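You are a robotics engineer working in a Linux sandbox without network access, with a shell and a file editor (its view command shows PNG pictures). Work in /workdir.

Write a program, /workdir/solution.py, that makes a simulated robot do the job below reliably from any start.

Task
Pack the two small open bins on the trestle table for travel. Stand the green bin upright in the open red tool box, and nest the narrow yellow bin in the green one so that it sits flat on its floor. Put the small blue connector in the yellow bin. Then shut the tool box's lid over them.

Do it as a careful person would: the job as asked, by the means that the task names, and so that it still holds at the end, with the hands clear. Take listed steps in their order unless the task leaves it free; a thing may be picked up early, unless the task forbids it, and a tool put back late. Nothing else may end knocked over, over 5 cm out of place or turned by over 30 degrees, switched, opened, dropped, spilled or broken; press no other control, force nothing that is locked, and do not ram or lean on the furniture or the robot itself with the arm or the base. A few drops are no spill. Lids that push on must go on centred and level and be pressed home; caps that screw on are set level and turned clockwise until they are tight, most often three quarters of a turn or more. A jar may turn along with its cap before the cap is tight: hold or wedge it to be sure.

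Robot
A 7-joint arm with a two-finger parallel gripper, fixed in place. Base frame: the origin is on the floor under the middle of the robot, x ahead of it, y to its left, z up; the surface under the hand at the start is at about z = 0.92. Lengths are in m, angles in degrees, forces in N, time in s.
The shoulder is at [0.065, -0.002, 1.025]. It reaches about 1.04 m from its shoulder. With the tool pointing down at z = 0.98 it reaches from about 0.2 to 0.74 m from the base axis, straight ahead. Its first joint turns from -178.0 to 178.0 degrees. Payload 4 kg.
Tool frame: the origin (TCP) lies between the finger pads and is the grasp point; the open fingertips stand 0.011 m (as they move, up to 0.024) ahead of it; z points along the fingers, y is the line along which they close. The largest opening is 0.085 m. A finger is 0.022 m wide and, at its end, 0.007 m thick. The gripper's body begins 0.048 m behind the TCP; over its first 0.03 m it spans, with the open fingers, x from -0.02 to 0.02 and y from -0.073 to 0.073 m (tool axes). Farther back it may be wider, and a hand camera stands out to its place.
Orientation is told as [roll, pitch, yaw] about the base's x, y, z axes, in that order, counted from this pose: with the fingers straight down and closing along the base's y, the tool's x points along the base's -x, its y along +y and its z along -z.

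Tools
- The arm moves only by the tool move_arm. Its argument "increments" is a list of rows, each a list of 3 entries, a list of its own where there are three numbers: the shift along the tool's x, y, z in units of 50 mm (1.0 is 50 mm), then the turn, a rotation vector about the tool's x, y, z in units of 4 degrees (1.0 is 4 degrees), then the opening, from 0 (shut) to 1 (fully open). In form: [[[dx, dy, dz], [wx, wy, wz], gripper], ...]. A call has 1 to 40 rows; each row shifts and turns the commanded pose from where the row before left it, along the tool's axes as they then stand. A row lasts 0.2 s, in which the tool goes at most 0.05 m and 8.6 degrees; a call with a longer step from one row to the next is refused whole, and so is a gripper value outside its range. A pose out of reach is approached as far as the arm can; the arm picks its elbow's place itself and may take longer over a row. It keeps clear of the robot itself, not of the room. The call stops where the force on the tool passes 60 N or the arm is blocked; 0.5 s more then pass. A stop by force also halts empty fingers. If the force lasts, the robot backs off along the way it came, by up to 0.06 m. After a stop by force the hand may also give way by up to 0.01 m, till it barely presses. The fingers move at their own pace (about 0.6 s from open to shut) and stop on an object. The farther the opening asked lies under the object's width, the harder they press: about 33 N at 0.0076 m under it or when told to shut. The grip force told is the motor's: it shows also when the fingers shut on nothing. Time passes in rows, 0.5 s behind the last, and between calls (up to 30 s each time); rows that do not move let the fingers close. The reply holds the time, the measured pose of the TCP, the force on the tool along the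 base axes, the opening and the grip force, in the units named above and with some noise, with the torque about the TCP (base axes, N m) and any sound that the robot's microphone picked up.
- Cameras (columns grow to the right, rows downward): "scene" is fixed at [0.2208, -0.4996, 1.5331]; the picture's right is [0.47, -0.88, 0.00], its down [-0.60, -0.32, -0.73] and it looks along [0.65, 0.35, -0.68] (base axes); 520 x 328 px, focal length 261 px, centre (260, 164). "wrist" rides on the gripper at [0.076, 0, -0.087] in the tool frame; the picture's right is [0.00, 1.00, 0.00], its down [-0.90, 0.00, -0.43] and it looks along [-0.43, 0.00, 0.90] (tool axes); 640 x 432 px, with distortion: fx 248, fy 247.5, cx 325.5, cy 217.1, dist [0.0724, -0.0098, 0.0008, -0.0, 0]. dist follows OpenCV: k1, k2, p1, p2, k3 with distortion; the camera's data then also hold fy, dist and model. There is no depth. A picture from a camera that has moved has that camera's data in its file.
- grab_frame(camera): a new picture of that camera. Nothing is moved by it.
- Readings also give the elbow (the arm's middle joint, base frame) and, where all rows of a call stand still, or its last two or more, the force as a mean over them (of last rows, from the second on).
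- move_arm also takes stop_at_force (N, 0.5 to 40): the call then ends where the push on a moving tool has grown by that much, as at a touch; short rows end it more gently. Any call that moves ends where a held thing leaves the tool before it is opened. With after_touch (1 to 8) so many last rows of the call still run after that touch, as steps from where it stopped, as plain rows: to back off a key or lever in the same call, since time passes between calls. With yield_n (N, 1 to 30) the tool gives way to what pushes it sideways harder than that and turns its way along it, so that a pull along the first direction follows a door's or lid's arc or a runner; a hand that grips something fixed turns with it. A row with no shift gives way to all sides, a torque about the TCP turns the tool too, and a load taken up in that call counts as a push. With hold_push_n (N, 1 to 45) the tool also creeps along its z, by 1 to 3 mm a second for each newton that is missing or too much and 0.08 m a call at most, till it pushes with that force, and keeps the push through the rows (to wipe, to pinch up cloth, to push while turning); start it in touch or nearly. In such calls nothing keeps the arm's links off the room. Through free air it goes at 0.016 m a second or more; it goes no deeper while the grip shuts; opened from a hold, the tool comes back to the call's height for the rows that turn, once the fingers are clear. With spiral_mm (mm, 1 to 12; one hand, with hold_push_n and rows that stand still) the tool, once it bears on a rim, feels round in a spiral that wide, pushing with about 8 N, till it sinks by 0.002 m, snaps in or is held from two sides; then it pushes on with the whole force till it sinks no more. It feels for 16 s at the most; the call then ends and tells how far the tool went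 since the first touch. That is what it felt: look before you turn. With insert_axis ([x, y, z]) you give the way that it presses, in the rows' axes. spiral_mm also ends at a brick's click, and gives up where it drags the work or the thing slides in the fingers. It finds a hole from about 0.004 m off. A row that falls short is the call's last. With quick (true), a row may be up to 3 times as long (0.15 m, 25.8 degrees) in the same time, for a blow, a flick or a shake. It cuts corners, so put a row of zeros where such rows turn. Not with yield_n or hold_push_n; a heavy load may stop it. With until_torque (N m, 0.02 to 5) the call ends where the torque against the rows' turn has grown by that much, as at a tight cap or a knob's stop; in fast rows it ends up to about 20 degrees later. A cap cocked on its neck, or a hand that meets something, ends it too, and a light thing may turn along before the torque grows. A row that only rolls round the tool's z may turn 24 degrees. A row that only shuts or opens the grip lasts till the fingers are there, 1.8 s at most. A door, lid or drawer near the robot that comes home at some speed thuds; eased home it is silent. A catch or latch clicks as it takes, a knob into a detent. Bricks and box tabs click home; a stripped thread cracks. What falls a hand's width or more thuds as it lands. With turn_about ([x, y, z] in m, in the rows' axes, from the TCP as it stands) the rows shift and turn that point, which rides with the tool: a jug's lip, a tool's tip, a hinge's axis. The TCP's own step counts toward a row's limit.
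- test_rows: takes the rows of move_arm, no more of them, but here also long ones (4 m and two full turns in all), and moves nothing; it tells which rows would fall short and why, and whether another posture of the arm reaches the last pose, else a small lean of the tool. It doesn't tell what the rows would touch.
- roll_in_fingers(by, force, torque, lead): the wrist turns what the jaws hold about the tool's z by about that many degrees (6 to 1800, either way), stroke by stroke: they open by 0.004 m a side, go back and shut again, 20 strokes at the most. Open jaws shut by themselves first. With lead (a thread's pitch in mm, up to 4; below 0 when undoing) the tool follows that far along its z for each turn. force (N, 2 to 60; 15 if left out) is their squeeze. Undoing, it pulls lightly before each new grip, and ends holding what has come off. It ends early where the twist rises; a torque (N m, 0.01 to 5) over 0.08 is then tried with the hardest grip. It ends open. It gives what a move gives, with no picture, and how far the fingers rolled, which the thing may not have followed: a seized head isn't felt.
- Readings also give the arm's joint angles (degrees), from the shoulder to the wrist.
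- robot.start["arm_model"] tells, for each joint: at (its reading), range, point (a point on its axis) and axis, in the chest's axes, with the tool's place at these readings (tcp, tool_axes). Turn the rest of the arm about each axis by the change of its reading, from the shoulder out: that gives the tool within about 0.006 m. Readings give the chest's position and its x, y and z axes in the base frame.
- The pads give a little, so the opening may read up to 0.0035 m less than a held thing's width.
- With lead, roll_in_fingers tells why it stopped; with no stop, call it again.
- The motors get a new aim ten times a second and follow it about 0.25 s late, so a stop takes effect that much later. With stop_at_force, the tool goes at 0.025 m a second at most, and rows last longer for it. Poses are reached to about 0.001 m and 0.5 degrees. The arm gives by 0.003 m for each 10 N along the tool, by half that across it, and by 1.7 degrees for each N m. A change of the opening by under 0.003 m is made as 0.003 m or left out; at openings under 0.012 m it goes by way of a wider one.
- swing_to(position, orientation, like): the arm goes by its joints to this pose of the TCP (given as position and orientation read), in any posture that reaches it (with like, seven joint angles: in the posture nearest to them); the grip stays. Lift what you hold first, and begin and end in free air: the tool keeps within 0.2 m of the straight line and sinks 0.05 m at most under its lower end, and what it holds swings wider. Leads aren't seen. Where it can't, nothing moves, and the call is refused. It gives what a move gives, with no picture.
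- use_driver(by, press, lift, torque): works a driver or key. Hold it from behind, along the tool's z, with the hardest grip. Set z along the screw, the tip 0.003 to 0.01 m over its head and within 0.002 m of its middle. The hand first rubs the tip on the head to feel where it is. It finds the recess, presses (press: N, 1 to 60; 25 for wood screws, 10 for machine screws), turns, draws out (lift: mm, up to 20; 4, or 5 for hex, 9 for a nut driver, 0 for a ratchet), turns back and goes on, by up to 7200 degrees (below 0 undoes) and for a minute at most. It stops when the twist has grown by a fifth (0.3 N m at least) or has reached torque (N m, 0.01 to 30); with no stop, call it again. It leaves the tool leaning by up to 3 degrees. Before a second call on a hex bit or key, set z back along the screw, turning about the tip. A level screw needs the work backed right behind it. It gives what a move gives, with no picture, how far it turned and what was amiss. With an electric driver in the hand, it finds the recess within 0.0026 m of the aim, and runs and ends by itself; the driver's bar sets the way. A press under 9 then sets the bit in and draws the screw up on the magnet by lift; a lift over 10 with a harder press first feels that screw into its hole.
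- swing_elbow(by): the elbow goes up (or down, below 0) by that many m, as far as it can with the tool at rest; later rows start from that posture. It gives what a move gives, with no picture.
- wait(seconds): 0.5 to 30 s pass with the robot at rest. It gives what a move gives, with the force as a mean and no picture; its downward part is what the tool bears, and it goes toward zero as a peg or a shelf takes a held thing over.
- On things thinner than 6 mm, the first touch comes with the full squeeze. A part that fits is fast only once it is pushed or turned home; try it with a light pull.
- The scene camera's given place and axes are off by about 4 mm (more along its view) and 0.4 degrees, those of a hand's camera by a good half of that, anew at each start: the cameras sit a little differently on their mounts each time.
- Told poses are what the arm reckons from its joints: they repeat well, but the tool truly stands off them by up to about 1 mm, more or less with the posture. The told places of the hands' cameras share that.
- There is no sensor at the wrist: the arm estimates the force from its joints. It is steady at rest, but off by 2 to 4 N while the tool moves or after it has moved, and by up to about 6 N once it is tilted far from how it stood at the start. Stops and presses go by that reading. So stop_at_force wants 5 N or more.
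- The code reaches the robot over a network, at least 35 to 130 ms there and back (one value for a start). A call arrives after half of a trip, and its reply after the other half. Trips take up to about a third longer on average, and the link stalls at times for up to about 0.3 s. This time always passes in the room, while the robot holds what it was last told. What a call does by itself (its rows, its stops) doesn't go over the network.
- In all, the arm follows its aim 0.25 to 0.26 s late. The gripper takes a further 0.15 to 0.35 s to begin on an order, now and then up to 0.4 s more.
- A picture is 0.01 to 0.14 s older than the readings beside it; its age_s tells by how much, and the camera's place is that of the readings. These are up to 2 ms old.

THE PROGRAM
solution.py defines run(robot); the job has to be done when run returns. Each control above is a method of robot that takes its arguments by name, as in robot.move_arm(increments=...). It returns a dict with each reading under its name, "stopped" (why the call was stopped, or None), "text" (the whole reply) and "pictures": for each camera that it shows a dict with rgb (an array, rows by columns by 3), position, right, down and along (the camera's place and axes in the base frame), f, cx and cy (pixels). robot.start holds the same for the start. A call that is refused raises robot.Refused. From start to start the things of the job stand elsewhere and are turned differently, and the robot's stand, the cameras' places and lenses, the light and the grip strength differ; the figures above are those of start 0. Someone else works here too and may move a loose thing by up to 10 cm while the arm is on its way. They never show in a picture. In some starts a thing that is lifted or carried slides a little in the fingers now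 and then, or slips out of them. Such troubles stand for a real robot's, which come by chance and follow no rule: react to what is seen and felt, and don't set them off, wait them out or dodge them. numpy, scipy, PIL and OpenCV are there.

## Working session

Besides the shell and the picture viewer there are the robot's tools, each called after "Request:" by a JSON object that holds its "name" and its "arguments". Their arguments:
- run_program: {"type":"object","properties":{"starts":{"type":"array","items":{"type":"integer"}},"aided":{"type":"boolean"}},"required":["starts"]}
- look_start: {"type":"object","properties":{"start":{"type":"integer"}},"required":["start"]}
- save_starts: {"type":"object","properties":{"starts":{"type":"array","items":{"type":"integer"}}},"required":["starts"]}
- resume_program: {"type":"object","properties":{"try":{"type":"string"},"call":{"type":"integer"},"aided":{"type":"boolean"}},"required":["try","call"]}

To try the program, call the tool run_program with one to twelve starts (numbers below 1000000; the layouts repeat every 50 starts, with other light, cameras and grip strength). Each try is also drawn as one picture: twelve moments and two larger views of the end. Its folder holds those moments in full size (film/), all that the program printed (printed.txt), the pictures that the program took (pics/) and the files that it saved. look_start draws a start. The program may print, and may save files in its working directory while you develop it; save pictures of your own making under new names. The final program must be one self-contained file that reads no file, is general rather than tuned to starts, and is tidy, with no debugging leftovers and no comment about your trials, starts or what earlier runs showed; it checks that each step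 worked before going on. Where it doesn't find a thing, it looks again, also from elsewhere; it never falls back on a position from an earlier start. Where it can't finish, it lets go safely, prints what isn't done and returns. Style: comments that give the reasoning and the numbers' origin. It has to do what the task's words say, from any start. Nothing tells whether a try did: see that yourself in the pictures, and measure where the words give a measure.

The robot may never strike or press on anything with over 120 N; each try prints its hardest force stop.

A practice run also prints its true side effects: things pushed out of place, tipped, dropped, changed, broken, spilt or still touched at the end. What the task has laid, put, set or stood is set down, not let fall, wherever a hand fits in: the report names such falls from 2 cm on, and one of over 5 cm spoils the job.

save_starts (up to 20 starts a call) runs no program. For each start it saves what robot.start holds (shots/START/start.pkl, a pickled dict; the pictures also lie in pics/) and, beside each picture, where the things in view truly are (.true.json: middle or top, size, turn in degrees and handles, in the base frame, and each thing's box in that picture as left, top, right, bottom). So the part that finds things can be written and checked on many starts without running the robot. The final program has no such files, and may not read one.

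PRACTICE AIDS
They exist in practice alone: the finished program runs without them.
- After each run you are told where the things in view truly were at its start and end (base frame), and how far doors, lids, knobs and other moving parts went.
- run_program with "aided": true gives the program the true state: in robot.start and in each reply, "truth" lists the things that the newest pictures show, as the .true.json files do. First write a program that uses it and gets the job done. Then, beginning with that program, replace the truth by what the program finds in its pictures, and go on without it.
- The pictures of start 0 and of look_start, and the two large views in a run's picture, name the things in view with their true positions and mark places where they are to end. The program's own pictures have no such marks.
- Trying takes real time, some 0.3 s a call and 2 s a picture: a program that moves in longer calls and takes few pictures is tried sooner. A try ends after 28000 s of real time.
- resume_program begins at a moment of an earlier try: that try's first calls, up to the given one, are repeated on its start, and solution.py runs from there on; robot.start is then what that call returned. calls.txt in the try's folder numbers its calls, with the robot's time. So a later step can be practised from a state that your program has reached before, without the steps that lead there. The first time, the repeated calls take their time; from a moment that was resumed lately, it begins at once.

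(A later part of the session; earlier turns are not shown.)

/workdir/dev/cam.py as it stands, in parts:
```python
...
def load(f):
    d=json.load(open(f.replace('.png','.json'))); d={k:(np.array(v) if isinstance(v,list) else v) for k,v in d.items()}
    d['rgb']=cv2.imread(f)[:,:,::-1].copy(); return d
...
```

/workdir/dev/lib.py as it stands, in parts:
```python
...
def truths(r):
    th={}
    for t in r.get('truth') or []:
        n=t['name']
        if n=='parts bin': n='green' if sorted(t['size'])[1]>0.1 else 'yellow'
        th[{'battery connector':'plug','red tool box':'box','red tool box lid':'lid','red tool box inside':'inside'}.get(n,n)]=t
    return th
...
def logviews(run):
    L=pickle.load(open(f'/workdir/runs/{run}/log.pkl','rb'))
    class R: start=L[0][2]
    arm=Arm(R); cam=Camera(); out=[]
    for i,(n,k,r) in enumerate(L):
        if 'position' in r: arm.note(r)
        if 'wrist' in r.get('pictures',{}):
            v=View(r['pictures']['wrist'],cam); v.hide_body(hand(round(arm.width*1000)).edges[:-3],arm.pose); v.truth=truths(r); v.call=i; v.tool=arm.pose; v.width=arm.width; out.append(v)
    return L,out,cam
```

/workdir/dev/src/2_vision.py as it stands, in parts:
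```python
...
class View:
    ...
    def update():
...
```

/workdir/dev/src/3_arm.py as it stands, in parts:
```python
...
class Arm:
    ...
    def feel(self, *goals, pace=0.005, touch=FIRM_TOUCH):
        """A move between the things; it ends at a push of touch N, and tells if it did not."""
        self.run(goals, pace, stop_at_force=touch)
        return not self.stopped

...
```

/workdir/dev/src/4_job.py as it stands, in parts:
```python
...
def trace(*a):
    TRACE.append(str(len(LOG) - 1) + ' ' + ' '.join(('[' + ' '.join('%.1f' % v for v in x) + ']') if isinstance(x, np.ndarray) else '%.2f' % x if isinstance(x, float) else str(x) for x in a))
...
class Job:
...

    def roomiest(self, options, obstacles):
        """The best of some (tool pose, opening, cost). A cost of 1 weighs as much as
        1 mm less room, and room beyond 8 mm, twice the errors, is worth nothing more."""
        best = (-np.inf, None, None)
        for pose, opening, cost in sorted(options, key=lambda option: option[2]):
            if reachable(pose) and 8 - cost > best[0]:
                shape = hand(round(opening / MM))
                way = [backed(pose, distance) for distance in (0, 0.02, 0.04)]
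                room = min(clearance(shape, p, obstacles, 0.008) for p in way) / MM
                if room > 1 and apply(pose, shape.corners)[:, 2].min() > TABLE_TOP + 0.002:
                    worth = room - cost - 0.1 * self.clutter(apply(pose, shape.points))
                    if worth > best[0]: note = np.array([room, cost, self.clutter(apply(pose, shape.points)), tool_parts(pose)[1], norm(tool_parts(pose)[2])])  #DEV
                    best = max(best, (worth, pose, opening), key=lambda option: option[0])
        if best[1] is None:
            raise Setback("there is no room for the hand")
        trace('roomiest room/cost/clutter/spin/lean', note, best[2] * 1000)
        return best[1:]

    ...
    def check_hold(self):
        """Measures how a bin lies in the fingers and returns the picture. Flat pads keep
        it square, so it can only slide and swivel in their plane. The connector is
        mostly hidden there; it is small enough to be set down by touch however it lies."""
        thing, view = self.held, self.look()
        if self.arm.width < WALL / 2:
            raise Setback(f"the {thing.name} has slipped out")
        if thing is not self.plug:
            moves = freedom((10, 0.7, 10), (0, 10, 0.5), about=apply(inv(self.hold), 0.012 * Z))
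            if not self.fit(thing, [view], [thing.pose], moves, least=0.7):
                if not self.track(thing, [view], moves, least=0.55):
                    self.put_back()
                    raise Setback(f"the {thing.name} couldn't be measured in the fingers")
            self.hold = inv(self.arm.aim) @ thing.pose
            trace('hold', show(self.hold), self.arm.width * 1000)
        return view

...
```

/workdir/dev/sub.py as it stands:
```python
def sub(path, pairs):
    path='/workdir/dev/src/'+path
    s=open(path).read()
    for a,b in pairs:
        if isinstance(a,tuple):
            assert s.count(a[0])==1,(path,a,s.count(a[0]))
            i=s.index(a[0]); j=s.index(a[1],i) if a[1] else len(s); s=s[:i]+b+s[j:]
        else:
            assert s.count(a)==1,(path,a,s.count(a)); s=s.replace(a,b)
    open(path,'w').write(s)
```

Request:
{"name": "run_program", "arguments": {"starts": [1,3,4,5,6,7,8,9,10,11,12,13], "aided": true}}

```text
start 1: the program ran to its end; ended at 199 s after 96 calls; force stops 0; side effects: none; picture: runs/011_start1/film.png
truly, at the start (base frame, m): parts bin middle [0.39, 0.062, 0.96], turned 166.0 degrees; red tool box inside top [0.68, -0.05, 0.927], turned -90.0 degrees; parts bin middle [0.405, -0.174, 0.947], turned 170.0 degrees; battery connector middle [0.421, -0.09, 0.932], turned -160.0 degrees; red tool box lid middle [0.828, -0.05, 1.105], turned to 100.0 degrees (shut 0.0, open 100.0); red tool box latch middle [0.57, -0.185, 0.994], turned to 80.0 degrees (shut 0.0, open 80.0); red tool box middle [0.67, -0.05, 0.964], turned -90.0 degrees; battery lead middle [0.321, -0.319, 0.93], turned -90.0 degrees; hexacopter fifth motor middle [0.629, 0.202, 1.039], turned to 0.0 degrees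 (shut 0.0, open 360.0); hexacopter fourth motor middle [0.274, 0.311, 1.044], turned to 0.0 degrees (shut 0.0, open 360.0); satellite antenna middle [0.44, -0.35, 0.949], turned -90.0 degrees; far right folding arm middle [0.606, 0.263, 1.195], turned to -0.0 degrees (shut 0.0, open 72.0); right folding arm middle [0.331, 0.355, 1.193], turned to -0.0 degrees (shut 0.0, open 70.0)
truly, at the end (base frame, m): red tool box lid middle [0.678, -0.05, 1.036], turned to -0.0 degrees (shut 0.0, open 100.0); red tool box latch middle [0.57, -0.185, 0.994], turned to 80.0 degrees (shut 0.0, open 80.0); satellite antenna middle [0.44, -0.35, 0.949], turned -90.0 degrees; battery lead middle [0.321, -0.319, 0.93], turned -90.0 degrees; red tool box middle [0.67, -0.05, 0.964], turned -90.0 degrees; hexacopter fifth motor middle [0.629, 0.202, 1.039], turned to 0.0 degrees (shut 0.0, open 360.0); far right folding arm middle [0.606, 0.263, 1.195], turned to -0.0 degrees (shut 0.0, open 72.0); hexacopter fourth motor middle [0.274, 0.311, 1.044], turned to 0.0 degrees (shut 0.0, open 360.0); right folding arm middle [0.331, 0.355, 1.193], turned to -0.0 degrees (shut 0.0, open 70.0)
truly, parts that move: red tool box lid turns from 0 (shut) to 100 (open) degrees: 100 at the start, -0 to 100 on the way, -0 at the end; red tool box latch turns from 0 (shut) to 80 (open) degrees: 80 at the start, 80 to 80 on the way, 80 at the end; hexacopter fifth motor turns from 0 (shut) to 360 (open) degrees: 0 at the start, 0 to 0 on the way, 0 at the end; hexacopter fourth motor turns from 0 (shut) to 360 (open) degrees: 0 at the start, 0 to 0 on the way, 0 at the end; far right folding arm turns from 0 (shut) to 72 (open) degrees: -0 at the start, -0 to -0 on the way, -0 at the end; right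 folding arm turns from 0 (shut) to 70 (open) degrees: -0 at the start, -0 to -0 on the way, -0 at the end; far left folding arm turns from 0 (shut) to 64 (open) degrees: -0 at the start, -0 to -0 on the way, -0 at the end; hexacopter sixth motor turns from 0 (shut) to 360 (open) degrees: 0 at the start, 0 to 0 on the way, 0 at the end
Traceback (most recent call last):
  File "solution.py", line 1249, in run
    _run(_Spy(robot))
    ~~~~^^^^^^^^^^^^^
  File "solution.py", line 1224, in run
    stage()
    ~~~~~^^
  File "solution.py", line 1204, in pack
    if not self.to_do():
           ~~~~~~~~~~^^
  File "solution.py", line 1184, in to_do
    return steps + [("the lid is not shut", self.lid, self.shut_lid)] * (self.lid_angle > 2)
                   ~~~~~~~~~~~~~~~~~~~~~~~~~~~~~~~~~~~~~~~~~~~~~~~~~~~^~~~~~~~~~~~~~~~~~~~~~
TypeError: can't multiply sequence by non-int of type 'numpy.bool'

start 3: the program ran to its end; ended at 200 s after 97 calls; force stops 0; side effects: none; picture: runs/011_start3/film.png
truly, at the start (base frame, m): parts bin middle [0.368, 0.149, 0.96], turned 87.0 degrees; red tool box inside top [0.68, 0.0, 0.927], turned -90.0 degrees; parts bin middle [0.308, -0.103, 0.947], turned -99.0 degrees; battery connector middle [0.493, 0.063, 0.932], turned 3.0 degrees; red tool box lid middle [0.828, 0.0, 1.105], turned to 100.0 degrees (shut 0.0, open 100.0); red tool box latch middle [0.57, -0.135, 0.994], turned to 80.0 degrees (shut 0.0, open 80.0); battery lead middle [0.321, -0.269, 0.93], turned -90.0 degrees; red tool box middle [0.67, 0.0, 0.964], turned -90.0 degrees; hexacopter fifth motor middle [0.629, 0.252, 1.039], turned to 0.0 degrees (shut 0.0, open 360.0); satellite antenna middle [0.44, -0.3, 0.949], turned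 -90.0 degrees; hexacopter fourth motor middle [0.274, 0.361, 1.044], turned to 0.0 degrees (shut 0.0, open 360.0); far right folding arm middle [0.606, 0.313, 1.195], turned to -0.0 degrees (shut 0.0, open 72.0); right folding arm middle [0.331, 0.405, 1.193], turned to -0.0 degrees (shut 0.0, open 70.0)
truly, at the end (base frame, m): red tool box lid middle [0.678, 0.0, 1.036], turned to -0.0 degrees (shut 0.0, open 100.0); red tool box latch middle [0.57, -0.135, 0.994], turned to 80.0 degrees (shut 0.0, open 80.0); satellite antenna middle [0.44, -0.3, 0.949], turned -90.0 degrees; battery lead middle [0.321, -0.269, 0.93], turned -90.0 degrees; red tool box middle [0.67, 0.0, 0.964], turned -90.0 degrees; hexacopter fifth motor middle [0.629, 0.252, 1.039], turned to 0.0 degrees (shut 0.0, open 360.0); far right folding arm middle [0.606, 0.313, 1.195], turned to -0.0 degrees (shut 0.0, open 72.0); hexacopter fourth motor middle [0.274, 0.361, 1.044], turned to 0.0 degrees (shut 0.0, open 360.0)
truly, parts that move: red tool box lid turns from 0 (shut) to 100 (open) degrees: 100 at the start, -0 to 100 on the way, -0 at the end; red tool box latch turns from 0 (shut) to 80 (open) degrees: 80 at the start, 80 to 80 on the way, 80 at the end; hexacopter fifth motor turns from 0 (shut) to 360 (open) degrees: 0 at the start, 0 to 0 on the way, 0 at the end; hexacopter fourth motor turns from 0 (shut) to 360 (open) degrees: 0 at the start, 0 to 0 on the way, 0 at the end; far right folding arm turns from 0 (shut) to 72 (open) degrees: -0 at the start, -0 to -0 on the way, -0 at the end; right folding arm turns from 0 (shut) to 70 (open) degrees: -0 at the start, -0 to -0 on the way, -0 at the end
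Traceback (most recent call last):
  File "solution.py", line 1249, in run
    _run(_Spy(robot))
    ~~~~^^^^^^^^^^^^^
  File "solution.py", line 1224, in run
    stage()
    ~~~~~^^
  File "solution.py", line 1204, in pack
    if not self.to_do():
           ~~~~~~~~~~^^
  File "solution.py", line 1184, in to_do
    return steps + [("the lid is not shut", self.lid, self.shut_lid)] * (self.lid_angle > 2)
                   ~~~~~~~~~~~~~~~~~~~~~~~~~~~~~~~~~~~~~~~~~~~~~~~~~~~^~~~~~~~~~~~~~~~~~~~~~
TypeError: can't multiply sequence by non-int of type 'numpy.bool'

start 4: the program ran to its end; ended at 210 s after 100 calls; force stops 0; side effects: none; picture: runs/011_start4/film.png
truly, at the start (base frame, m): parts bin middle [0.36, 0.025, 0.96], turned -84.0 degrees; red tool box inside top [0.68, -0.1, 0.927], turned -90.0 degrees; parts bin middle [0.315, -0.228, 0.947], turned 57.0 degrees; battery connector middle [0.427, -0.164, 0.932], turned 52.0 degrees; red tool box lid middle [0.828, -0.1, 1.105], turned to 100.0 degrees (shut 0.0, open 100.0); red tool box latch middle [0.57, -0.235, 0.994], turned to 80.0 degrees (shut 0.0, open 80.0); red tool box middle [0.67, -0.1, 0.964], turned -90.0 degrees; hexacopter fifth motor middle [0.629, 0.152, 1.039], turned to 0.0 degrees (shut 0.0, open 360.0); far right folding arm middle [0.606, 0.213, 1.195], turned to -0.0 degrees (shut 0.0, open 72.0); satellite antenna middle [0.44, -0.4, 0.949], turned -90.0 degrees; battery lead middle [0.321, -0.369, 0.93], turned -90.0 degrees; hexacopter fourth motor middle [0.274, 0.261, 1.044], turned to 0.0 degrees (shut 0.0, open 360.0); right folding arm middle [0.331, 0.305, 1.193], turned to -0.0 degrees (shut 0.0, open 70.0)
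truly, at the end (base frame, m): red tool box lid middle [0.678, -0.1, 1.036], turned to -0.0 degrees (shut 0.0, open 100.0); red tool box latch middle [0.57, -0.235, 0.994], turned to 80.0 degrees (shut 0.0, open 80.0); satellite antenna middle [0.44, -0.4, 0.949], turned -90.0 degrees; battery lead middle [0.321, -0.369, 0.93], turned -90.0 degrees; red tool box middle [0.67, -0.1, 0.964], turned -90.0 degrees; far right folding arm middle [0.606, 0.213, 1.195], turned to -0.0 degrees (shut 0.0, open 72.0); hexacopter fourth motor middle [0.274, 0.261, 1.044], turned to 0.0 degrees (shut 0.0, open 360.0); right folding arm middle [0.331, 0.305, 1.193], turned to -0.0 degrees (shut 0.0, open 70.0)
truly, parts that move: red tool box lid turns from 0 (shut) to 100 (open) degrees: 100 at the start, -0 to 100 on the way, -0 at the end; red tool box latch turns from 0 (shut) to 80 (open) degrees: 80 at the start, 80 to 80 on the way, 80 at the end; hexacopter fifth motor turns from 0 (shut) to 360 (open) degrees: 0 at the start, 0 to 0 on the way, 0 at the end; far right folding arm turns from 0 (shut) to 72 (open) degrees: -0 at the start, -0 to -0 on the way, -0 at the end; hexacopter fourth motor turns from 0 (shut) to 360 (open) degrees: 0 at the start, 0 to 0 on the way, 0 at the end; right folding arm turns from 0 (shut) to 70 (open) degrees: -0 at the start, -0 to -0 on the way, -0 at the end; flat blue case latch turns from 0 (shut) to 80 (open) degrees: -0 at the start, -0 to -0 on the way, -0 at the end; hexacopter sixth motor turns from 0 (shut) to 360 (open) degrees: 0 at the start, 0 to 0 on the way, 0 at the end
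Traceback (most recent call last):
  File "solution.py", line 1249, in run
    _run(_Spy(robot))
    ~~~~^^^^^^^^^^^^^
  File "solution.py", line 1224, in run
    stage()
    ~~~~~^^
  File "solution.py", line 1204, in pack
    if not self.to_do():
           ~~~~~~~~~~^^
  File "solution.py", line 1184, in to_do
    return steps + [("the lid is not shut", self.lid, self.shut_lid)] * (self.lid_angle > 2)
                   ~~~~~~~~~~~~~~~~~~~~~~~~~~~~~~~~~~~~~~~~~~~~~~~~~~~^~~~~~~~~~~~~~~~~~~~~~
TypeError: can't multiply sequence by non-int of type 'numpy.bool'

start 5: the program ran to its end; ended at 263 s after 138 calls; force stops 0; side effects: none; picture: runs/011_start5/film.png
truly, at the start (base frame, m): parts bin middle [0.417, 0.002, 0.96], turned -9.0 degrees; red tool box inside top [0.68, -0.1, 0.927], turned -90.0 degrees; parts bin middle [0.394, -0.188, 0.947], turned -25.0 degrees; battery connector middle [0.519, -0.17, 0.932], turned 164.0 degrees; red tool box lid middle [0.828, -0.1, 1.105], turned to 100.0 degrees (shut 0.0, open 100.0); red tool box latch middle [0.57, -0.235, 0.994], turned to 80.0 degrees (shut 0.0, open 80.0); red tool box middle [0.67, -0.1, 0.964], turned -90.0 degrees; hexacopter fifth motor middle [0.629, 0.152, 1.039], turned to 0.0 degrees (shut 0.0, open 360.0); far right folding arm middle [0.606, 0.213, 1.195], turned to -0.0 degrees (shut 0.0, open 72.0); satellite antenna middle [0.44, -0.4, 0.949], turned -90.0 degrees; battery lead middle [0.321, -0.369, 0.93], turned -90.0 degrees; hexacopter fourth motor middle [0.274, 0.261, 1.044], turned to 0.0 degrees (shut 0.0, open 360.0); right folding arm middle [0.331, 0.305, 1.193], turned to -0.0 degrees (shut 0.0, open 70.0)
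truly, at the end (base frame, m): red tool box lid middle [0.678, -0.1, 1.036], turned to -0.0 degrees (shut 0.0, open 100.0); red tool box latch middle [0.57, -0.235, 0.994], turned to 80.0 degrees (shut 0.0, open 80.0); satellite antenna middle [0.44, -0.4, 0.949], turned -90.0 degrees; battery lead middle [0.321, -0.369, 0.93], turned -90.0 degrees; red tool box middle [0.67, -0.1, 0.964], turned -90.0 degrees; hexacopter fifth motor middle [0.629, 0.152, 1.039], turned to 0.0 degrees (shut 0.0, open 360.0); far right folding arm middle [0.606, 0.213, 1.195], turned to -0.0 degrees (shut 0.0, open 72.0); hexacopter fourth motor middle [0.274, 0.261, 1.044], turned to 0.0 degrees (shut 0.0, open 360.0)
truly, parts that move: red tool box lid turns from 0 (shut) to 100 (open) degrees: 100 at the start, -0 to 100 on the way, -0 at the end; red tool box latch turns from 0 (shut) to 80 (open) degrees: 80 at the start, 80 to 80 on the way, 80 at the end; hexacopter fifth motor turns from 0 (shut) to 360 (open) degrees: 0 at the start, 0 to 0 on the way, 0 at the end; far right folding arm turns from 0 (shut) to 72 (open) degrees: -0 at the start, -0 to -0 on the way, -0 at the end; hexacopter fourth motor turns from 0 (shut) to 360 (open) degrees: 0 at the start, 0 to 0 on the way, 0 at the end; right folding arm turns from 0 (shut) to 70 (open) degrees: -0 at the start, -0 to -0 on the way, -0 at the end; flat blue case latch turns from 0 (shut) to 80 (open) degrees: -0 at the start, -0 to -0 on the way, -0 at the end; far left folding arm turns from 0 (shut) to 64 (open) degrees: -0 at the start, -0 to -0 on the way, -0 at the end
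Trying again: the held thing left the tool.
Trying again: the held thing left the tool.
Traceback (most recent call last):
  File "solution.py", line 1249, in run
    _run(_Spy(robot))
    ~~~~^^^^^^^^^^^^^
  File "solution.py", line 1224, in run
    stage()
    ~~~~~^^
  File "solution.py", line 1204, in pack
    if not self.to_do():
           ~~~~~~~~~~^^
  File "solution.py", line 1184, in to_do
    return steps + [("the lid is not shut", self.lid, self.shut_lid)] * (self.lid_angle > 2)
                   ~~~~~~~~~~~~~~~~~~~~~~~~~~~~~~~~~~~~~~~~~~~~~~~~~~~^~~~~~~~~~~~~~~~~~~~~~
TypeError: can't multiply sequence by non-int of type 'numpy.bool'

start 6: the program ran to its end; ended at 201 s after 98 calls; force stops 0; side effects: none; picture: runs/011_start6/film.png
truly, at the start (base frame, m): parts bin middle [0.423, 0.063, 0.96], turned -87.0 degrees; red tool box inside top [0.68, -0.05, 0.927], turned -90.0 degrees; parts bin middle [0.32, -0.119, 0.947], turned -10.0 degrees; battery connector middle [0.469, -0.072, 0.932], turned -143.0 degrees; red tool box lid middle [0.828, -0.05, 1.105], turned to 100.0 degrees (shut 0.0, open 100.0); red tool box latch middle [0.57, -0.185, 0.994], turned to 80.0 degrees (shut 0.0, open 80.0); hexacopter fifth motor middle [0.629, 0.202, 1.039], turned to 0.0 degrees (shut 0.0, open 360.0); red tool box middle [0.67, -0.05, 0.964], turned -90.0 degrees; hexacopter fourth motor middle [0.274, 0.311, 1.044], turned to 0.0 degrees (shut 0.0, open 360.0); battery lead middle [0.321, -0.319, 0.93], turned -90.0 degrees; far right folding arm middle [0.606, 0.263, 1.195], turned to -0.0 degrees (shut 0.0, open 72.0); satellite antenna middle [0.44, -0.35, 0.949], turned -90.0 degrees; right folding arm middle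 [0.331, 0.355, 1.193], turned to -0.0 degrees (shut 0.0, open 70.0)
truly, at the end (base frame, m): red tool box lid middle [0.678, -0.05, 1.036], turned to -0.0 degrees (shut 0.0, open 100.0); red tool box latch middle [0.57, -0.185, 0.994], turned to 80.0 degrees (shut 0.0, open 80.0); satellite antenna middle [0.44, -0.35, 0.949], turned -90.0 degrees; battery lead middle [0.321, -0.319, 0.93], turned -90.0 degrees; red tool box middle [0.67, -0.05, 0.964], turned -90.0 degrees; hexacopter fifth motor middle [0.629, 0.202, 1.039], turned to 0.0 degrees (shut 0.0, open 360.0); far right folding arm middle [0.606, 0.263, 1.195], turned to -0.0 degrees (shut 0.0, open 72.0); hexacopter fourth motor middle [0.274, 0.311, 1.044], turned to 0.0 degrees (shut 0.0, open 360.0)
truly, parts that move: red tool box lid turns from 0 (shut) to 100 (open) degrees: 100 at the start, -0 to 100 on the way, -0 at the end; red tool box latch turns from 0 (shut) to 80 (open) degrees: 80 at the start, 80 to 80 on the way, 80 at the end; hexacopter fifth motor turns from 0 (shut) to 360 (open) degrees: 0 at the start, 0 to 0 on the way, 0 at the end; hexacopter fourth motor turns from 0 (shut) to 360 (open) degrees: 0 at the start, 0 to 0 on the way, 0 at the end; far right folding arm turns from 0 (shut) to 72 (open) degrees: -0 at the start, -0 to -0 on the way, -0 at the end; right folding arm turns from 0 (shut) to 70 (open) degrees: -0 at the start, -0 to -0 on the way, -0 at the end; far left folding arm turns from 0 (shut) to 64 (open) degrees: -0 at the start, -0 to -0 on the way, -0 at the end; hexacopter sixth motor turns from 0 (shut) to 360 (open) degrees: 0 at the start, 0 to 0 on the way, 0 at the end
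Traceback (most recent call last):
  File "solution.py", line 1249, in run
    _run(_Spy(robot))
    ~~~~^^^^^^^^^^^^^
  File "solution.py", line 1224, in run
    stage()
    ~~~~~^^
  File "solution.py", line 1204, in pack
    if not self.to_do():
           ~~~~~~~~~~^^
  File "solution.py", line 1184, in to_do
    return steps + [("the lid is not shut", self.lid, self.shut_lid)] * (self.lid_angle > 2)
                   ~~~~~~~~~~~~~~~~~~~~~~~~~~~~~~~~~~~~~~~~~~~~~~~~~~~^~~~~~~~~~~~~~~~~~~~~~
TypeError: can't multiply sequence by non-int of type 'numpy.bool'

start 7: the program ran to its end; ended at 218 s after 112 calls; force stops 0; side effects: none; picture: runs/011_start7/film.png
truly, at the start (base frame, m): parts bin middle [0.399, 0.045, 0.96], turned -94.0 degrees; red tool box inside top [0.68, -0.1, 0.927], turned -90.0 degrees; parts bin middle [0.331, -0.205, 0.947], turned 166.0 degrees; battery connector middle [0.647, -0.293, 0.932], turned 117.0 degrees; red tool box lid middle [0.828, -0.1, 1.105], turned to 100.0 degrees (shut 0.0, open 100.0); red tool box latch middle [0.57, -0.235, 0.994], turned to 80.0 degrees (shut 0.0, open 80.0); red tool box middle [0.67, -0.1, 0.964], turned -90.0 degrees; hexacopter fifth motor middle [0.629, 0.152, 1.039], turned to 0.0 degrees (shut 0.0, open 360.0); far right folding arm middle [0.606, 0.213, 1.195], turned to -0.0 degrees (shut 0.0, open 72.0); satellite antenna middle [0.44, -0.4, 0.949], turned -90.0 degrees; battery lead middle [0.321, -0.369, 0.93], turned -90.0 degrees; hexacopter fourth motor middle [0.274, 0.261, 1.044], turned to 0.0 degrees (shut 0.0, open 360.0); right folding arm middle [0.331, 0.305, 1.193], turned to -0.0 degrees (shut 0.0, open 70.0)
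truly, at the end (base frame, m): red tool box lid middle [0.682, -0.099, 1.036], turned to -0.0 degrees (shut 0.0, open 100.0); red tool box latch middle [0.572, -0.233, 0.994], turned to 80.0 degrees (shut 0.0, open 80.0); satellite antenna middle [0.44, -0.4, 0.949], turned -90.0 degrees; battery lead middle [0.321, -0.369, 0.93], turned -90.0 degrees; red tool box middle [0.673, -0.099, 0.964], turned -91.0 degrees; hexacopter fifth motor middle [0.629, 0.152, 1.039], turned to 0.0 degrees (shut 0.0, open 360.0); far right folding arm middle [0.606, 0.213, 1.195], turned to -0.0 degrees (shut 0.0, open 72.0); hexacopter fourth motor middle [0.274, 0.261, 1.044], turned to 0.0 degrees (shut 0.0, open 360.0)
truly, parts that move: red tool box lid turns from 0 (shut) to 100 (open) degrees: 100 at the start, -0 to 100 on the way, -0 at the end; red tool box latch turns from 0 (shut) to 80 (open) degrees: 80 at the start, 80 to 80 on the way, 80 at the end; hexacopter fifth motor turns from 0 (shut) to 360 (open) degrees: 0 at the start, 0 to 0 on the way, 0 at the end; far right folding arm turns from 0 (shut) to 72 (open) degrees: -0 at the start, -0 to -0 on the way, -0 at the end; hexacopter fourth motor turns from 0 (shut) to 360 (open) degrees: 0 at the start, 0 to 0 on the way, 0 at the end; right folding arm turns from 0 (shut) to 70 (open) degrees: -0 at the start, -0 to -0 on the way, -0 at the end; flat blue case latch turns from 0 (shut) to 80 (open) degrees: -0 at the start, -0 to -0 on the way, -0 at the end; far left folding arm turns from 0 (shut) to 64 (open) degrees: -0 at the start, -0 to -0 on the way, -0 at the end
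Trying again: the held thing left the tool.
Traceback (most recent call last):
  File "solution.py", line 1249, in run
    _run(_Spy(robot))
    ~~~~^^^^^^^^^^^^^
  File "solution.py", line 1224, in run
    stage()
    ~~~~~^^
  File "solution.py", line 1204, in pack
    if not self.to_do():
           ~~~~~~~~~~^^
  File "solution.py", line 1184, in to_do
    return steps + [("the lid is not shut", self.lid, self.shut_lid)] * (self.lid_angle > 2)
                   ~~~~~~~~~~~~~~~~~~~~~~~~~~~~~~~~~~~~~~~~~~~~~~~~~~~^~~~~~~~~~~~~~~~~~~~~~
TypeError: can't multiply sequence by non-int of type 'numpy.bool'

start 8: the program ran to its end; ended at 265 s after 139 calls; force stops 0; side effects: none; picture: runs/011_start8/film.png
truly, at the start (base frame, m): parts bin middle [0.342, 0.338, 0.96], turned -32.0 degrees; parts bin middle [0.535, 0.153, 0.947], turned -130.0 degrees; red tool box lid middle [0.691, 0.55, 1.105], turned to 100.0 degrees (shut 0.0, open 100.0); battery lead middle [0.523, 0.002, 0.93], turned -45.0 degrees; satellite antenna middle [0.629, 0.064, 0.949], turned -45.0 degrees; red tool box latch middle [0.605, 0.272, 0.994], turned to 80.0 degrees (shut 0.0, open 80.0)
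truly, at the end (base frame, m): red tool box lid middle [0.586, 0.444, 1.036], turned to -0.0 degrees (shut 0.0, open 100.0); red tool box latch middle [0.605, 0.272, 0.994], turned to 80.0 degrees (shut 0.0, open 80.0); satellite antenna middle [0.629, 0.064, 0.949], turned -45.0 degrees; battery lead middle [0.523, 0.002, 0.93], turned -45.0 degrees; red tool box middle [0.58, 0.438, 0.964], turned -45.0 degrees; hexacopter fifth motor middle [0.373, 0.588, 1.039], turned to 0.0 degrees (shut 0.0, open 360.0); far right folding arm middle [0.313, 0.614, 1.195], turned to -0.0 degrees (shut 0.0, open 72.0); hexacopter fourth motor middle [0.045, 0.414, 1.044], turned to 0.0 degrees (shut 0.0, open 360.0)
truly, parts that move: red tool box lid turns from 0 (shut) to 100 (open) degrees: 100 at the start, -0 to 100 on the way, -0 at the end; red tool box latch turns from 0 (shut) to 80 (open) degrees: 80 at the start, 80 to 80 on the way, 80 at the end; far right folding arm turns from 0 (shut) to 72 (open) degrees: -0 at the start, -0 to -0 on the way, -0 at the end; right folding arm turns from 0 (shut) to 70 (open) degrees: -0 at the start, -0 to -0 on the way, -0 at the end; hexacopter fifth motor turns from 0 (shut) to 360 (open) degrees: 0 at the start, 0 to 0 on the way, 0 at the end; hexacopter fourth motor turns from 0 (shut) to 360 (open) degrees: 0 at the start, 0 to 0 on the way, 0 at the end; far left folding arm turns from 0 (shut) to 64 (open) degrees: -0 at the start, -0 to -0 on the way, -0 at the end
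Trying again: the held thing left the tool.
Trying again: the held thing left the tool.
Traceback (most recent call last):
  File "solution.py", line 1249, in run
    _run(_Spy(robot))
    ~~~~^^^^^^^^^^^^^
  File "solution.py", line 1224, in run
    stage()
    ~~~~~^^
  File "solution.py", line 1204, in pack
    if not self.to_do():
           ~~~~~~~~~~^^
  File "solution.py", line 1184, in to_do
    return steps + [("the lid is not shut", self.lid, self.shut_lid)] * (self.lid_angle > 2)
                   ~~~~~~~~~~~~~~~~~~~~~~~~~~~~~~~~~~~~~~~~~~~~~~~~~~~^~~~~~~~~~~~~~~~~~~~~~
TypeError: can't multiply sequence by non-int of type 'numpy.bool'

start 9: the program ran to its end; ended at 226 s after 115 calls; force stops 0; side effects: none; picture: runs/011_start9/film.png
truly, at the start (base frame, m): parts bin middle [0.428, -0.019, 0.96], turned 2.0 degrees; red tool box inside top [0.68, -0.1, 0.927], turned -90.0 degrees; parts bin middle [0.424, -0.148, 0.947], turned 179.0 degrees; battery connector middle [0.565, -0.35, 0.932], turned 116.0 degrees; red tool box lid middle [0.828, -0.1, 1.105], turned to 100.0 degrees (shut 0.0, open 100.0); red tool box latch middle [0.57, -0.235, 0.994], turned to 80.0 degrees (shut 0.0, open 80.0); red tool box middle [0.67, -0.1, 0.964], turned -90.0 degrees; hexacopter fifth motor middle [0.629, 0.152, 1.039], turned to 0.0 degrees (shut 0.0, open 360.0); far right folding arm middle [0.606, 0.213, 1.195], turned to -0.0 degrees (shut 0.0, open 72.0); satellite antenna middle [0.44, -0.4, 0.949], turned -90.0 degrees; battery lead middle [0.321, -0.369, 0.93], turned -90.0 degrees; hexacopter fourth motor middle [0.274, 0.261, 1.044], turned to 0.0 degrees (shut 0.0, open 360.0); right folding arm middle [0.331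, 0.305, 1.193], turned to -0.0 degrees (shut 0.0, open 70.0)
truly, at the end (base frame, m): red tool box lid middle [0.678, -0.1, 1.036], turned to -0.0 degrees (shut 0.0, open 100.0); red tool box latch middle [0.57, -0.235, 0.994], turned to 80.0 degrees (shut 0.0, open 80.0); satellite antenna middle [0.44, -0.4, 0.949], turned -90.0 degrees; battery lead middle [0.321, -0.369, 0.93], turned -90.0 degrees; red tool box middle [0.67, -0.1, 0.964], turned -90.0 degrees; hexacopter fifth motor middle [0.629, 0.152, 1.039], turned to 0.0 degrees (shut 0.0, open 360.0); far right folding arm middle [0.606, 0.213, 1.195], turned to -0.0 degrees (shut 0.0, open 72.0); hexacopter fourth motor middle [0.274, 0.261, 1.044], turned to 0.0 degrees (shut 0.0, open 360.0)
truly, parts that move: red tool box lid turns from 0 (shut) to 100 (open) degrees: 100 at the start, -0 to 100 on the way, -0 at the end; red tool box latch turns from 0 (shut) to 80 (open) degrees: 80 at the start, 80 to 80 on the way, 80 at the end; hexacopter fifth motor turns from 0 (shut) to 360 (open) degrees: 0 at the start, 0 to 0 on the way, 0 at the end; far right folding arm turns from 0 (shut) to 72 (open) degrees: -0 at the start, -0 to -0 on the way, -0 at the end; hexacopter fourth motor turns from 0 (shut) to 360 (open) degrees: 0 at the start, 0 to 0 on the way, 0 at the end; right folding arm turns from 0 (shut) to 70 (open) degrees: -0 at the start, -0 to -0 on the way, -0 at the end; far left folding arm turns from 0 (shut) to 64 (open) degrees: -0 at the start, -0 to -0 on the way, -0 at the end
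Trying again: the held thing left the tool.
Traceback (most recent call last):
  File "solution.py", line 1249, in run
    _run(_Spy(robot))
    ~~~~^^^^^^^^^^^^^
  File "solution.py", line 1224, in run
    stage()
    ~~~~~^^
  File "solution.py", line 1204, in pack
    if not self.to_do():
           ~~~~~~~~~~^^
  File "solution.py", line 1184, in to_do
    return steps + [("the lid is not shut", self.lid, self.shut_lid)] * (self.lid_angle > 2)
                   ~~~~~~~~~~~~~~~~~~~~~~~~~~~~~~~~~~~~~~~~~~~~~~~~~~~^~~~~~~~~~~~~~~~~~~~~~
TypeError: can't multiply sequence by non-int of type 'numpy.bool'

start 10: the program ran to its end; ended at 199 s after 96 calls; force stops 0; side effects: none; picture: runs/011_start10/film.png
truly, at the start (base frame, m): parts bin middle [0.409, 0.024, 0.96], turned -43.0 degrees; red tool box inside top [0.68, -0.1, 0.927], turned -90.0 degrees; parts bin middle [0.353, -0.217, 0.947], turned -13.0 degrees; battery connector middle [0.316, -0.128, 0.932], turned 5.0 degrees; red tool box lid middle [0.828, -0.1, 1.105], turned to 100.0 degrees (shut 0.0, open 100.0); red tool box latch middle [0.57, -0.235, 0.994], turned to 80.0 degrees (shut 0.0, open 80.0); red tool box middle [0.67, -0.1, 0.964], turned -90.0 degrees; hexacopter fifth motor middle [0.629, 0.152, 1.039], turned to 0.0 degrees (shut 0.0, open 360.0); far right folding arm middle [0.606, 0.213, 1.195], turned to -0.0 degrees (shut 0.0, open 72.0); satellite antenna middle [0.44, -0.4, 0.949], turned -90.0 degrees; battery lead middle [0.321, -0.369, 0.93], turned -90.0 degrees; hexacopter fourth motor middle [0.274, 0.261, 1.044], turned to 0.0 degrees (shut 0.0, open 360.0); right folding arm middle [0.331, 0.305, 1.193], turned to -0.0 degrees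 (shut 0.0, open 70.0)
truly, at the end (base frame, m): red tool box lid middle [0.678, -0.1, 1.036], turned to -0.0 degrees (shut 0.0, open 100.0); red tool box latch middle [0.57, -0.235, 0.994], turned to 80.0 degrees (shut 0.0, open 80.0); satellite antenna middle [0.44, -0.4, 0.949], turned -90.0 degrees; battery lead middle [0.321, -0.369, 0.93], turned -90.0 degrees; red tool box middle [0.67, -0.1, 0.964], turned -90.0 degrees; hexacopter fifth motor middle [0.629, 0.152, 1.039], turned to 0.0 degrees (shut 0.0, open 360.0); far right folding arm middle [0.606, 0.213, 1.195], turned to -0.0 degrees (shut 0.0, open 72.0); hexacopter fourth motor middle [0.274, 0.261, 1.044], turned to 0.0 degrees (shut 0.0, open 360.0)
truly, parts that move: red tool box lid turns from 0 (shut) to 100 (open) degrees: 100 at the start, -0 to 100 on the way, -0 at the end; red tool box latch turns from 0 (shut) to 80 (open) degrees: 80 at the start, 80 to 80 on the way, 80 at the end; hexacopter fifth motor turns from 0 (shut) to 360 (open) degrees: 0 at the start, 0 to 0 on the way, 0 at the end; far right folding arm turns from 0 (shut) to 72 (open) degrees: -0 at the start, -0 to -0 on the way, -0 at the end; hexacopter fourth motor turns from 0 (shut) to 360 (open) degrees: 0 at the start, 0 to 0 on the way, 0 at the end; right folding arm turns from 0 (shut) to 70 (open) degrees: -0 at the start, -0 to -0 on the way, -0 at the end
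Traceback (most recent call last):
  File "solution.py", line 1249, in run
    _run(_Spy(robot))
    ~~~~^^^^^^^^^^^^^
  File "solution.py", line 1224, in run
    stage()
    ~~~~~^^
  File "solution.py", line 1204, in pack
    if not self.to_do():
           ~~~~~~~~~~^^
  File "solution.py", line 1184, in to_do
    return steps + [("the lid is not shut", self.lid, self.shut_lid)] * (self.lid_angle > 2)
                   ~~~~~~~~~~~~~~~~~~~~~~~~~~~~~~~~~~~~~~~~~~~~~~~~~~~^~~~~~~~~~~~~~~~~~~~~~
TypeError: can't multiply sequence by non-int of type 'numpy.bool'

start 11: the program ran to its end; ended at 255 s after 126 calls; force stops 0; side effects: none; picture: runs/011_start11/film.png
truly, at the start (base frame, m): parts bin middle [0.372, 0.134, 0.96], turned -58.0 degrees; red tool box inside top [0.68, 0.0, 0.927], turned -90.0 degrees; parts bin middle [0.468, -0.124, 0.947], turned -93.0 degrees; battery connector middle [0.454, -0.013, 0.932], turned -174.0 degrees; red tool box lid middle [0.828, 0.0, 1.105], turned to 100.0 degrees (shut 0.0, open 100.0); red tool box latch middle [0.57, -0.135, 0.994], turned to 80.0 degrees (shut 0.0, open 80.0); battery lead middle [0.321, -0.269, 0.93], turned -90.0 degrees; red tool box middle [0.67, 0.0, 0.964], turned -90.0 degrees; satellite antenna middle [0.44, -0.3, 0.949], turned -90.0 degrees; hexacopter fifth motor middle [0.629, 0.252, 1.039], turned to 0.0 degrees (shut 0.0, open 360.0); hexacopter fourth motor middle [0.274, 0.361, 1.044], turned to 0.0 degrees (shut 0.0, open 360.0); far right folding arm middle [0.606, 0.313, 1.195], turned to -0.0 degrees (shut 0.0, open 72.0); right folding arm middle [0.331, 0.405, 1.193], turned to -0.0 degrees (shut 0.0, open 70.0)
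truly, at the end (base frame, m): red tool box lid middle [0.678, 0.0, 1.036], turned to -0.0 degrees (shut 0.0, open 100.0); red tool box latch middle [0.57, -0.135, 0.994], turned to 80.0 degrees (shut 0.0, open 80.0); satellite antenna middle [0.44, -0.3, 0.949], turned -90.0 degrees; battery lead middle [0.321, -0.269, 0.93], turned -90.0 degrees; red tool box middle [0.67, 0.0, 0.964], turned -90.0 degrees; hexacopter fifth motor middle [0.629, 0.252, 1.039], turned to 0.0 degrees (shut 0.0, open 360.0); far right folding arm middle [0.606, 0.313, 1.195], turned to -0.0 degrees (shut 0.0, open 72.0); hexacopter fourth motor middle [0.274, 0.361, 1.044], turned to 0.0 degrees (shut 0.0, open 360.0); right folding arm middle [0.331, 0.405, 1.193], turned to -0.0 degrees (shut 0.0, open 70.0)
truly, parts that move: red tool box lid turns from 0 (shut) to 100 (open) degrees: 100 at the start, -0 to 100 on the way, -0 at the end; red tool box latch turns from 0 (shut) to 80 (open) degrees: 80 at the start, 80 to 80 on the way, 80 at the end; hexacopter fifth motor turns from 0 (shut) to 360 (open) degrees: 0 at the start, 0 to 0 on the way, 0 at the end; hexacopter fourth motor turns from 0 (shut) to 360 (open) degrees: 0 at the start, 0 to 0 on the way, 0 at the end; far right folding arm turns from 0 (shut) to 72 (open) degrees: -0 at the start, -0 to -0 on the way, -0 at the end; right folding arm turns from 0 (shut) to 70 (open) degrees: -0 at the start, -0 to -0 on the way, -0 at the end; far left folding arm turns from 0 (shut) to 64 (open) degrees: -0 at the start, -0 to -0 on the way, -0 at the end
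Trying again: the held thing left the tool.
Traceback (most recent call last):
  File "solution.py", line 1249, in run
    _run(_Spy(robot))
    ~~~~^^^^^^^^^^^^^
  File "solution.py", line 1224, in run
    stage()
    ~~~~~^^
  File "solution.py", line 1204, in pack
    if not self.to_do():
           ~~~~~~~~~~^^
  File "solution.py", line 1184, in to_do
    return steps + [("the lid is not shut", self.lid, self.shut_lid)] * (self.lid_angle > 2)
                   ~~~~~~~~~~~~~~~~~~~~~~~~~~~~~~~~~~~~~~~~~~~~~~~~~~~^~~~~~~~~~~~~~~~~~~~~~
TypeError: can't multiply sequence by non-int of type 'numpy.bool'

start 12: the program ran to its end; ended at 227 s after 100 calls; force stops 0; side effects: none; picture: runs/011_start12/film.png
truly, at the start (base frame, m): parts bin middle [0.396, 0.132, 0.96], turned -10.0 degrees; red tool box inside top [0.68, 0.0, 0.927], turned -90.0 degrees; parts bin middle [0.32, -0.112, 0.947], turned 111.0 degrees; red tool box lid middle [0.828, 0.0, 1.105], turned to 100.0 degrees (shut 0.0, open 100.0); red tool box latch middle [0.57, -0.135, 0.994], turned to 80.0 degrees (shut 0.0, open 80.0); battery lead middle [0.321, -0.269, 0.93], turned -90.0 degrees; satellite antenna middle [0.44, -0.3, 0.949], turned -90.0 degrees; red tool box middle [0.67, 0.0, 0.964], turned -90.0 degrees; hexacopter fifth motor middle [0.629, 0.252, 1.039], turned to 0.0 degrees (shut 0.0, open 360.0); hexacopter fourth motor middle [0.274, 0.361, 1.044], turned to 0.0 degrees (shut 0.0, open 360.0); far right folding arm middle [0.606, 0.313, 1.195], turned to -0.0 degrees (shut 0.0, open 72.0); right folding arm middle [0.331, 0.405, 1.193], turned to -0.0 degrees (shut 0.0, open 70.0)
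truly, at the end (base frame, m): red tool box lid middle [0.678, 0.0, 1.036], turned to -0.0 degrees (shut 0.0, open 100.0); red tool box latch middle [0.57, -0.135, 0.994], turned to 80.0 degrees (shut 0.0, open 80.0); satellite antenna middle [0.44, -0.3, 0.949], turned -90.0 degrees; battery lead middle [0.321, -0.269, 0.93], turned -90.0 degrees; red tool box middle [0.67, 0.0, 0.964], turned -90.0 degrees; hexacopter fifth motor middle [0.629, 0.252, 1.039], turned to 0.0 degrees (shut 0.0, open 360.0); far right folding arm middle [0.606, 0.313, 1.195], turned to -0.0 degrees (shut 0.0, open 72.0); hexacopter fourth motor middle [0.274, 0.361, 1.044], turned to 0.0 degrees (shut 0.0, open 360.0)
truly, parts that move: red tool box lid turns from 0 (shut) to 100 (open) degrees: 100 at the start, -0 to 100 on the way, -0 at the end; red tool box latch turns from 0 (shut) to 80 (open) degrees: 80 at the start, 80 to 80 on the way, 80 at the end; hexacopter fifth motor turns from 0 (shut) to 360 (open) degrees: 0 at the start, 0 to 0 on the way, 0 at the end; hexacopter fourth motor turns from 0 (shut) to 360 (open) degrees: 0 at the start, 0 to 0 on the way, 0 at the end; far right folding arm turns from 0 (shut) to 72 (open) degrees: -0 at the start, -0 to -0 on the way, -0 at the end; right folding arm turns from 0 (shut) to 70 (open) degrees: -0 at the start, -0 to -0 on the way, -0 at the end; far left folding arm turns from 0 (shut) to 64 (open) degrees: -0 at the start, -0 to -0 on the way, -0 at the end; hexacopter sixth motor turns from 0 (shut) to 360 (open) degrees: 0 at the start, 0 to 0 on the way, 0 at the end
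Traceback (most recent call last):
  File "solution.py", line 1249, in run
    _run(_Spy(robot))
    ~~~~^^^^^^^^^^^^^
  File "solution.py", line 1224, in run
    stage()
    ~~~~~^^
  File "solution.py", line 1204, in pack
    if not self.to_do():
           ~~~~~~~~~~^^
  File "solution.py", line 1184, in to_do
    return steps + [("the lid is not shut", self.lid, self.shut_lid)] * (self.lid_angle > 2)
                   ~~~~~~~~~~~~~~~~~~~~~~~~~~~~~~~~~~~~~~~~~~~~~~~~~~~^~~~~~~~~~~~~~~~~~~~~~
TypeError: can't multiply sequence by non-int of type 'numpy.bool'

start 13: the program ran to its end; ended at 234 s after 113 calls; force stops 0; side effects: none; picture: runs/011_start13/film.png
truly, at the start (base frame, m): parts bin middle [0.403, 0.143, 0.96], turned -156.0 degrees; red tool box inside top [0.68, 0.0, 0.927], turned -90.0 degrees; parts bin middle [0.309, -0.07, 0.947], turned -123.0 degrees; battery connector middle [0.455, -0.073, 0.932], turned 2.0 degrees; red tool box lid middle [0.828, 0.0, 1.105], turned to 100.0 degrees (shut 0.0, open 100.0); red tool box latch middle [0.57, -0.135, 0.994], turned to 80.0 degrees (shut 0.0, open 80.0); battery lead middle [0.321, -0.269, 0.93], turned -90.0 degrees; red tool box middle [0.67, 0.0, 0.964], turned -90.0 degrees; satellite antenna middle [0.44, -0.3, 0.949], turned -90.0 degrees; hexacopter fifth motor middle [0.629, 0.252, 1.039], turned to 0.0 degrees (shut 0.0, open 360.0); hexacopter fourth motor middle [0.274, 0.361, 1.044], turned to 0.0 degrees (shut 0.0, open 360.0); far right folding arm middle [0.606, 0.313, 1.195], turned to -0.0 degrees (shut 0.0, open 72.0); right folding arm middle [0.331, 0.405, 1.193], turned to -0.0 degrees (shut 0.0, open 70.0)
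truly, at the end (base frame, m): red tool box lid middle [0.678, 0.0, 1.036], turned to -0.0 degrees (shut 0.0, open 100.0); red tool box latch middle [0.57, -0.135, 0.994], turned to 80.0 degrees (shut 0.0, open 80.0); satellite antenna middle [0.44, -0.3, 0.949], turned -90.0 degrees; battery lead middle [0.321, -0.269, 0.93], turned -90.0 degrees; red tool box middle [0.67, 0.0, 0.964], turned -90.0 degrees; hexacopter fifth motor middle [0.629, 0.252, 1.039], turned to 0.0 degrees (shut 0.0, open 360.0); far right folding arm middle [0.606, 0.313, 1.195], turned to -0.0 degrees (shut 0.0, open 72.0); hexacopter fourth motor middle [0.274, 0.361, 1.044], turned to 0.0 degrees (shut 0.0, open 360.0)
truly, parts that move: red tool box lid turns from 0 (shut) to 100 (open) degrees: 100 at the start, -0 to 100 on the way, -0 at the end; red tool box latch turns from 0 (shut) to 80 (open) degrees: 80 at the start, 80 to 80 on the way, 80 at the end; hexacopter fifth motor turns from 0 (shut) to 360 (open) degrees: 0 at the start, 0 to 0 on the way, 0 at the end; hexacopter fourth motor turns from 0 (shut) to 360 (open) degrees: 0 at the start, 0 to 0 on the way, 0 at the end; far right folding arm turns from 0 (shut) to 72 (open) degrees: -0 at the start, -0 to -0 on the way, -0 at the end; right folding arm turns from 0 (shut) to 70 (open) degrees: -0 at the start, -0 to -0 on the way, -0 at the end
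Trying again: the held thing left the tool.
Traceback (most recent call last):
  File "solution.py", line 1249, in run
    _run(_Spy(robot))
    ~~~~^^^^^^^^^^^^^
  File "solution.py", line 1224, in run
    stage()
    ~~~~~^^
  File "solution.py", line 1204, in pack
    if not self.to_do():
           ~~~~~~~~~~^^
  File "solution.py", line 1184, in to_do
    return steps + [("the lid is not shut", self.lid, self.shut_lid)] * (self.lid_angle > 2)
                   ~~~~~~~~~~~~~~~~~~~~~~~~~~~~~~~~~~~~~~~~~~~~~~~~~~~^~~~~~~~~~~~~~~~~~~~~~
TypeError: can't multiply sequence by non-int of type 'numpy.bool'
```

```bash
cd /workdir/dev; python - <<'E'
from sub import sub
sub('4_job.py',[("""        return steps + [("the lid is not shut", self.lid, self.shut_lid)] * (self.lid_angle > 2)""","""        return steps if self.lid_angle < 2 else steps + [("the lid is not shut", self.lid, self.shut_lid)]""")])
E
cat > summ.py <<'E'
from lib import *
import re
for d in sorted(glob.glob(f'/workdir/runs/{sys.argv[1]}_start*'),key=lambda s:int(s.split('start')[1])):
    L=pickle.load(open(d+'/log.pkl','rb')); T=open(d+'/trace.txt').read().split('\n'); th={}
    ev=[]
    for i,(n,k,r) in enumerate(L):
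        new=truths(r)
        th.update(new)
    s=' '.join('%s z%.3f t%d'%(n[0],th[n]['centre'][2],th[n]['tilt']) for n in('green','yellow','plug') if n in th)
    if 'plug' in th and 'yellow' in th: s+=' d%.0f'%(1000*norm(np.subtract(th['plug']['centre'],th['yellow']['centre'])[:2]))
    print(d.split('/')[-1],s,'| down',' '.join(t.split()[3]+('*' if len(t.split())>4 else '') for t in T if ' set down' in t),'| room',' '.join('%.0f'%float(t.split()[2]) for t in T if t.split()[1]=='room'),'| rm',' '.join(t.split()[3][1:] for t in T if ' roomiest' in t),'| lid',[t.split()[3] for t in T if t.split()[1]=='lid'])
    for t in T:
        if 'SETBACK' in t:
            i=int(t.split()[0]); j=max(k for k in range(i+1) if 'position' in L[k][2])
            print('    ',t,L[j][2]['position'],'t',L[j][2]['time'])
    for i,(n,k,r) in enumerate(L):
        if r.get('stopped') and 'left the tool' not in r['stopped'] and k.get('stop_at_force')!=6: print('     STOP',i,r['stopped'][:70],r['force'])
E
python summ.py 011
```

```text
011_start1 g z0.967 t0 y z0.958 t0 p z0.947 t0 d2 | down -1.20* 1.97* 2.63* | room 15 15 15 15 15 15 15 15 | rm 8.0 8.0 8.0 4.5 | lid ['-0.61']
011_start3 g z0.967 t0 y z0.958 t0 p z0.947 t0 d1 | down 0.20* 1.21* 2.37* | room 15 11 15 15 15 15 13 | rm 8.0 8.0 8.0 4.5 | lid ['-0.79']
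011_start4 g z0.967 t0 y z0.958 t0 p z0.947 t0 d2 | down -2.08 5.57* 2.48* | room 15 14 15 15 15 15 13 | rm 8.0 8.0 8.0 4.5 | lid ['1.13']
011_start5 g z0.967 t0 y z0.958 t0 p z0.947 t0 d1 | down 3.19* 3.05* 0.41* | room 15 13 15 15 15 15 15 13 | rm 8.0 8.0 8.0 8.0 8.0 8.0 8.0 4.5 | lid ['0.32']
     18 SETBACK the held thing left the tool [0.4252, 0.0448, 1.1189] t 41.8
     65 SETBACK the held thing left the tool [0.401, -0.1429, 1.0951] t 120.6
011_start6 g z0.967 t0 y z0.958 t0 p z0.947 t0 d3 | down -2.07 2.39* 1.87* | room 15 12 15 15 15 15 15 15 13 | rm 8.0 8.0 8.0 4.5 | lid ['-1.24']
011_start7 g z0.967 t0 y z0.958 t0 p z0.947 t0 d0 | down -1.47* 2.36* 1.76* | room 15 14 15 15 15 15 15 15 | rm 8.0 8.0 8.0 6.2 5.3 | lid ['0.38']
     18 SETBACK the held thing left the tool [0.5673, -0.1078, 1.138] t 42.8
011_start8 g z0.967 t0 y z0.958 t0 p z0.947 t0 d2 | down -5.62 -3.60 2.61* | room 15 15 15 15 15 15 15 15 15 | rm 8.0 8.0 8.0 8.0 8.0 3.8 | lid ['0.36']
     18 SETBACK the held thing left the tool [0.3918, 0.3465, 1.1181] t 50.6
     36 SETBACK the held thing left the tool [0.399, 0.2976, 1.119] t 75.5
011_start9 g z0.967 t0 y z0.958 t0 p z0.947 t0 d1 | down -1.88* 2.35* 5.33* | room 15 13 15 15 15 15 15 | rm 8.0 8.0 8.0 8.0 4.5 | lid ['-1.16']
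     40 SETBACK the held thing left the tool [0.403, -0.1446, 1.0976] t 80.5
011_start10 g z0.967 t0 y z0.958 t0 p z0.947 t0 d1 | down -1.59* 1.97* 1.77* | room 15 11 15 15 15 15 15 12 | rm 8.0 8.0 8.0 4.5 | lid ['0.33']
011_start11 g z0.967 t0 y z0.958 t0 p z0.947 t0 d1 | down -1.37* 3.62* 1.77* | room 15 15 15 15 15 15 12 | rm 8.0 8.0 8.0 8.0 8.0 8.0 8.0 4.5 | lid ['-0.55']
     24 SETBACK the held thing left the tool [0.4781, 0.1438, 1.1205] t 62.6
011_start12 g z0.967 t0 y z0.958 t0 p z0.947 t0 d5 | down -2.96 3.85* -1.20* | room 15 15 15 15 15 15 14 | rm 8.0 8.0 8.0 4.4 | lid ['0.43']
011_start13 g z0.967 t0 y z0.958 t0 p z0.947 t0 d0 | down 1.03* 1.26* | room 15 15 15 15 15 15 15 15 14 | rm 8.0 8.0 8.0 4.5 | lid ['0.37']
     23 SETBACK the held thing left the tool [0.6123, 0.0028, 1.0577] t 65.5
```

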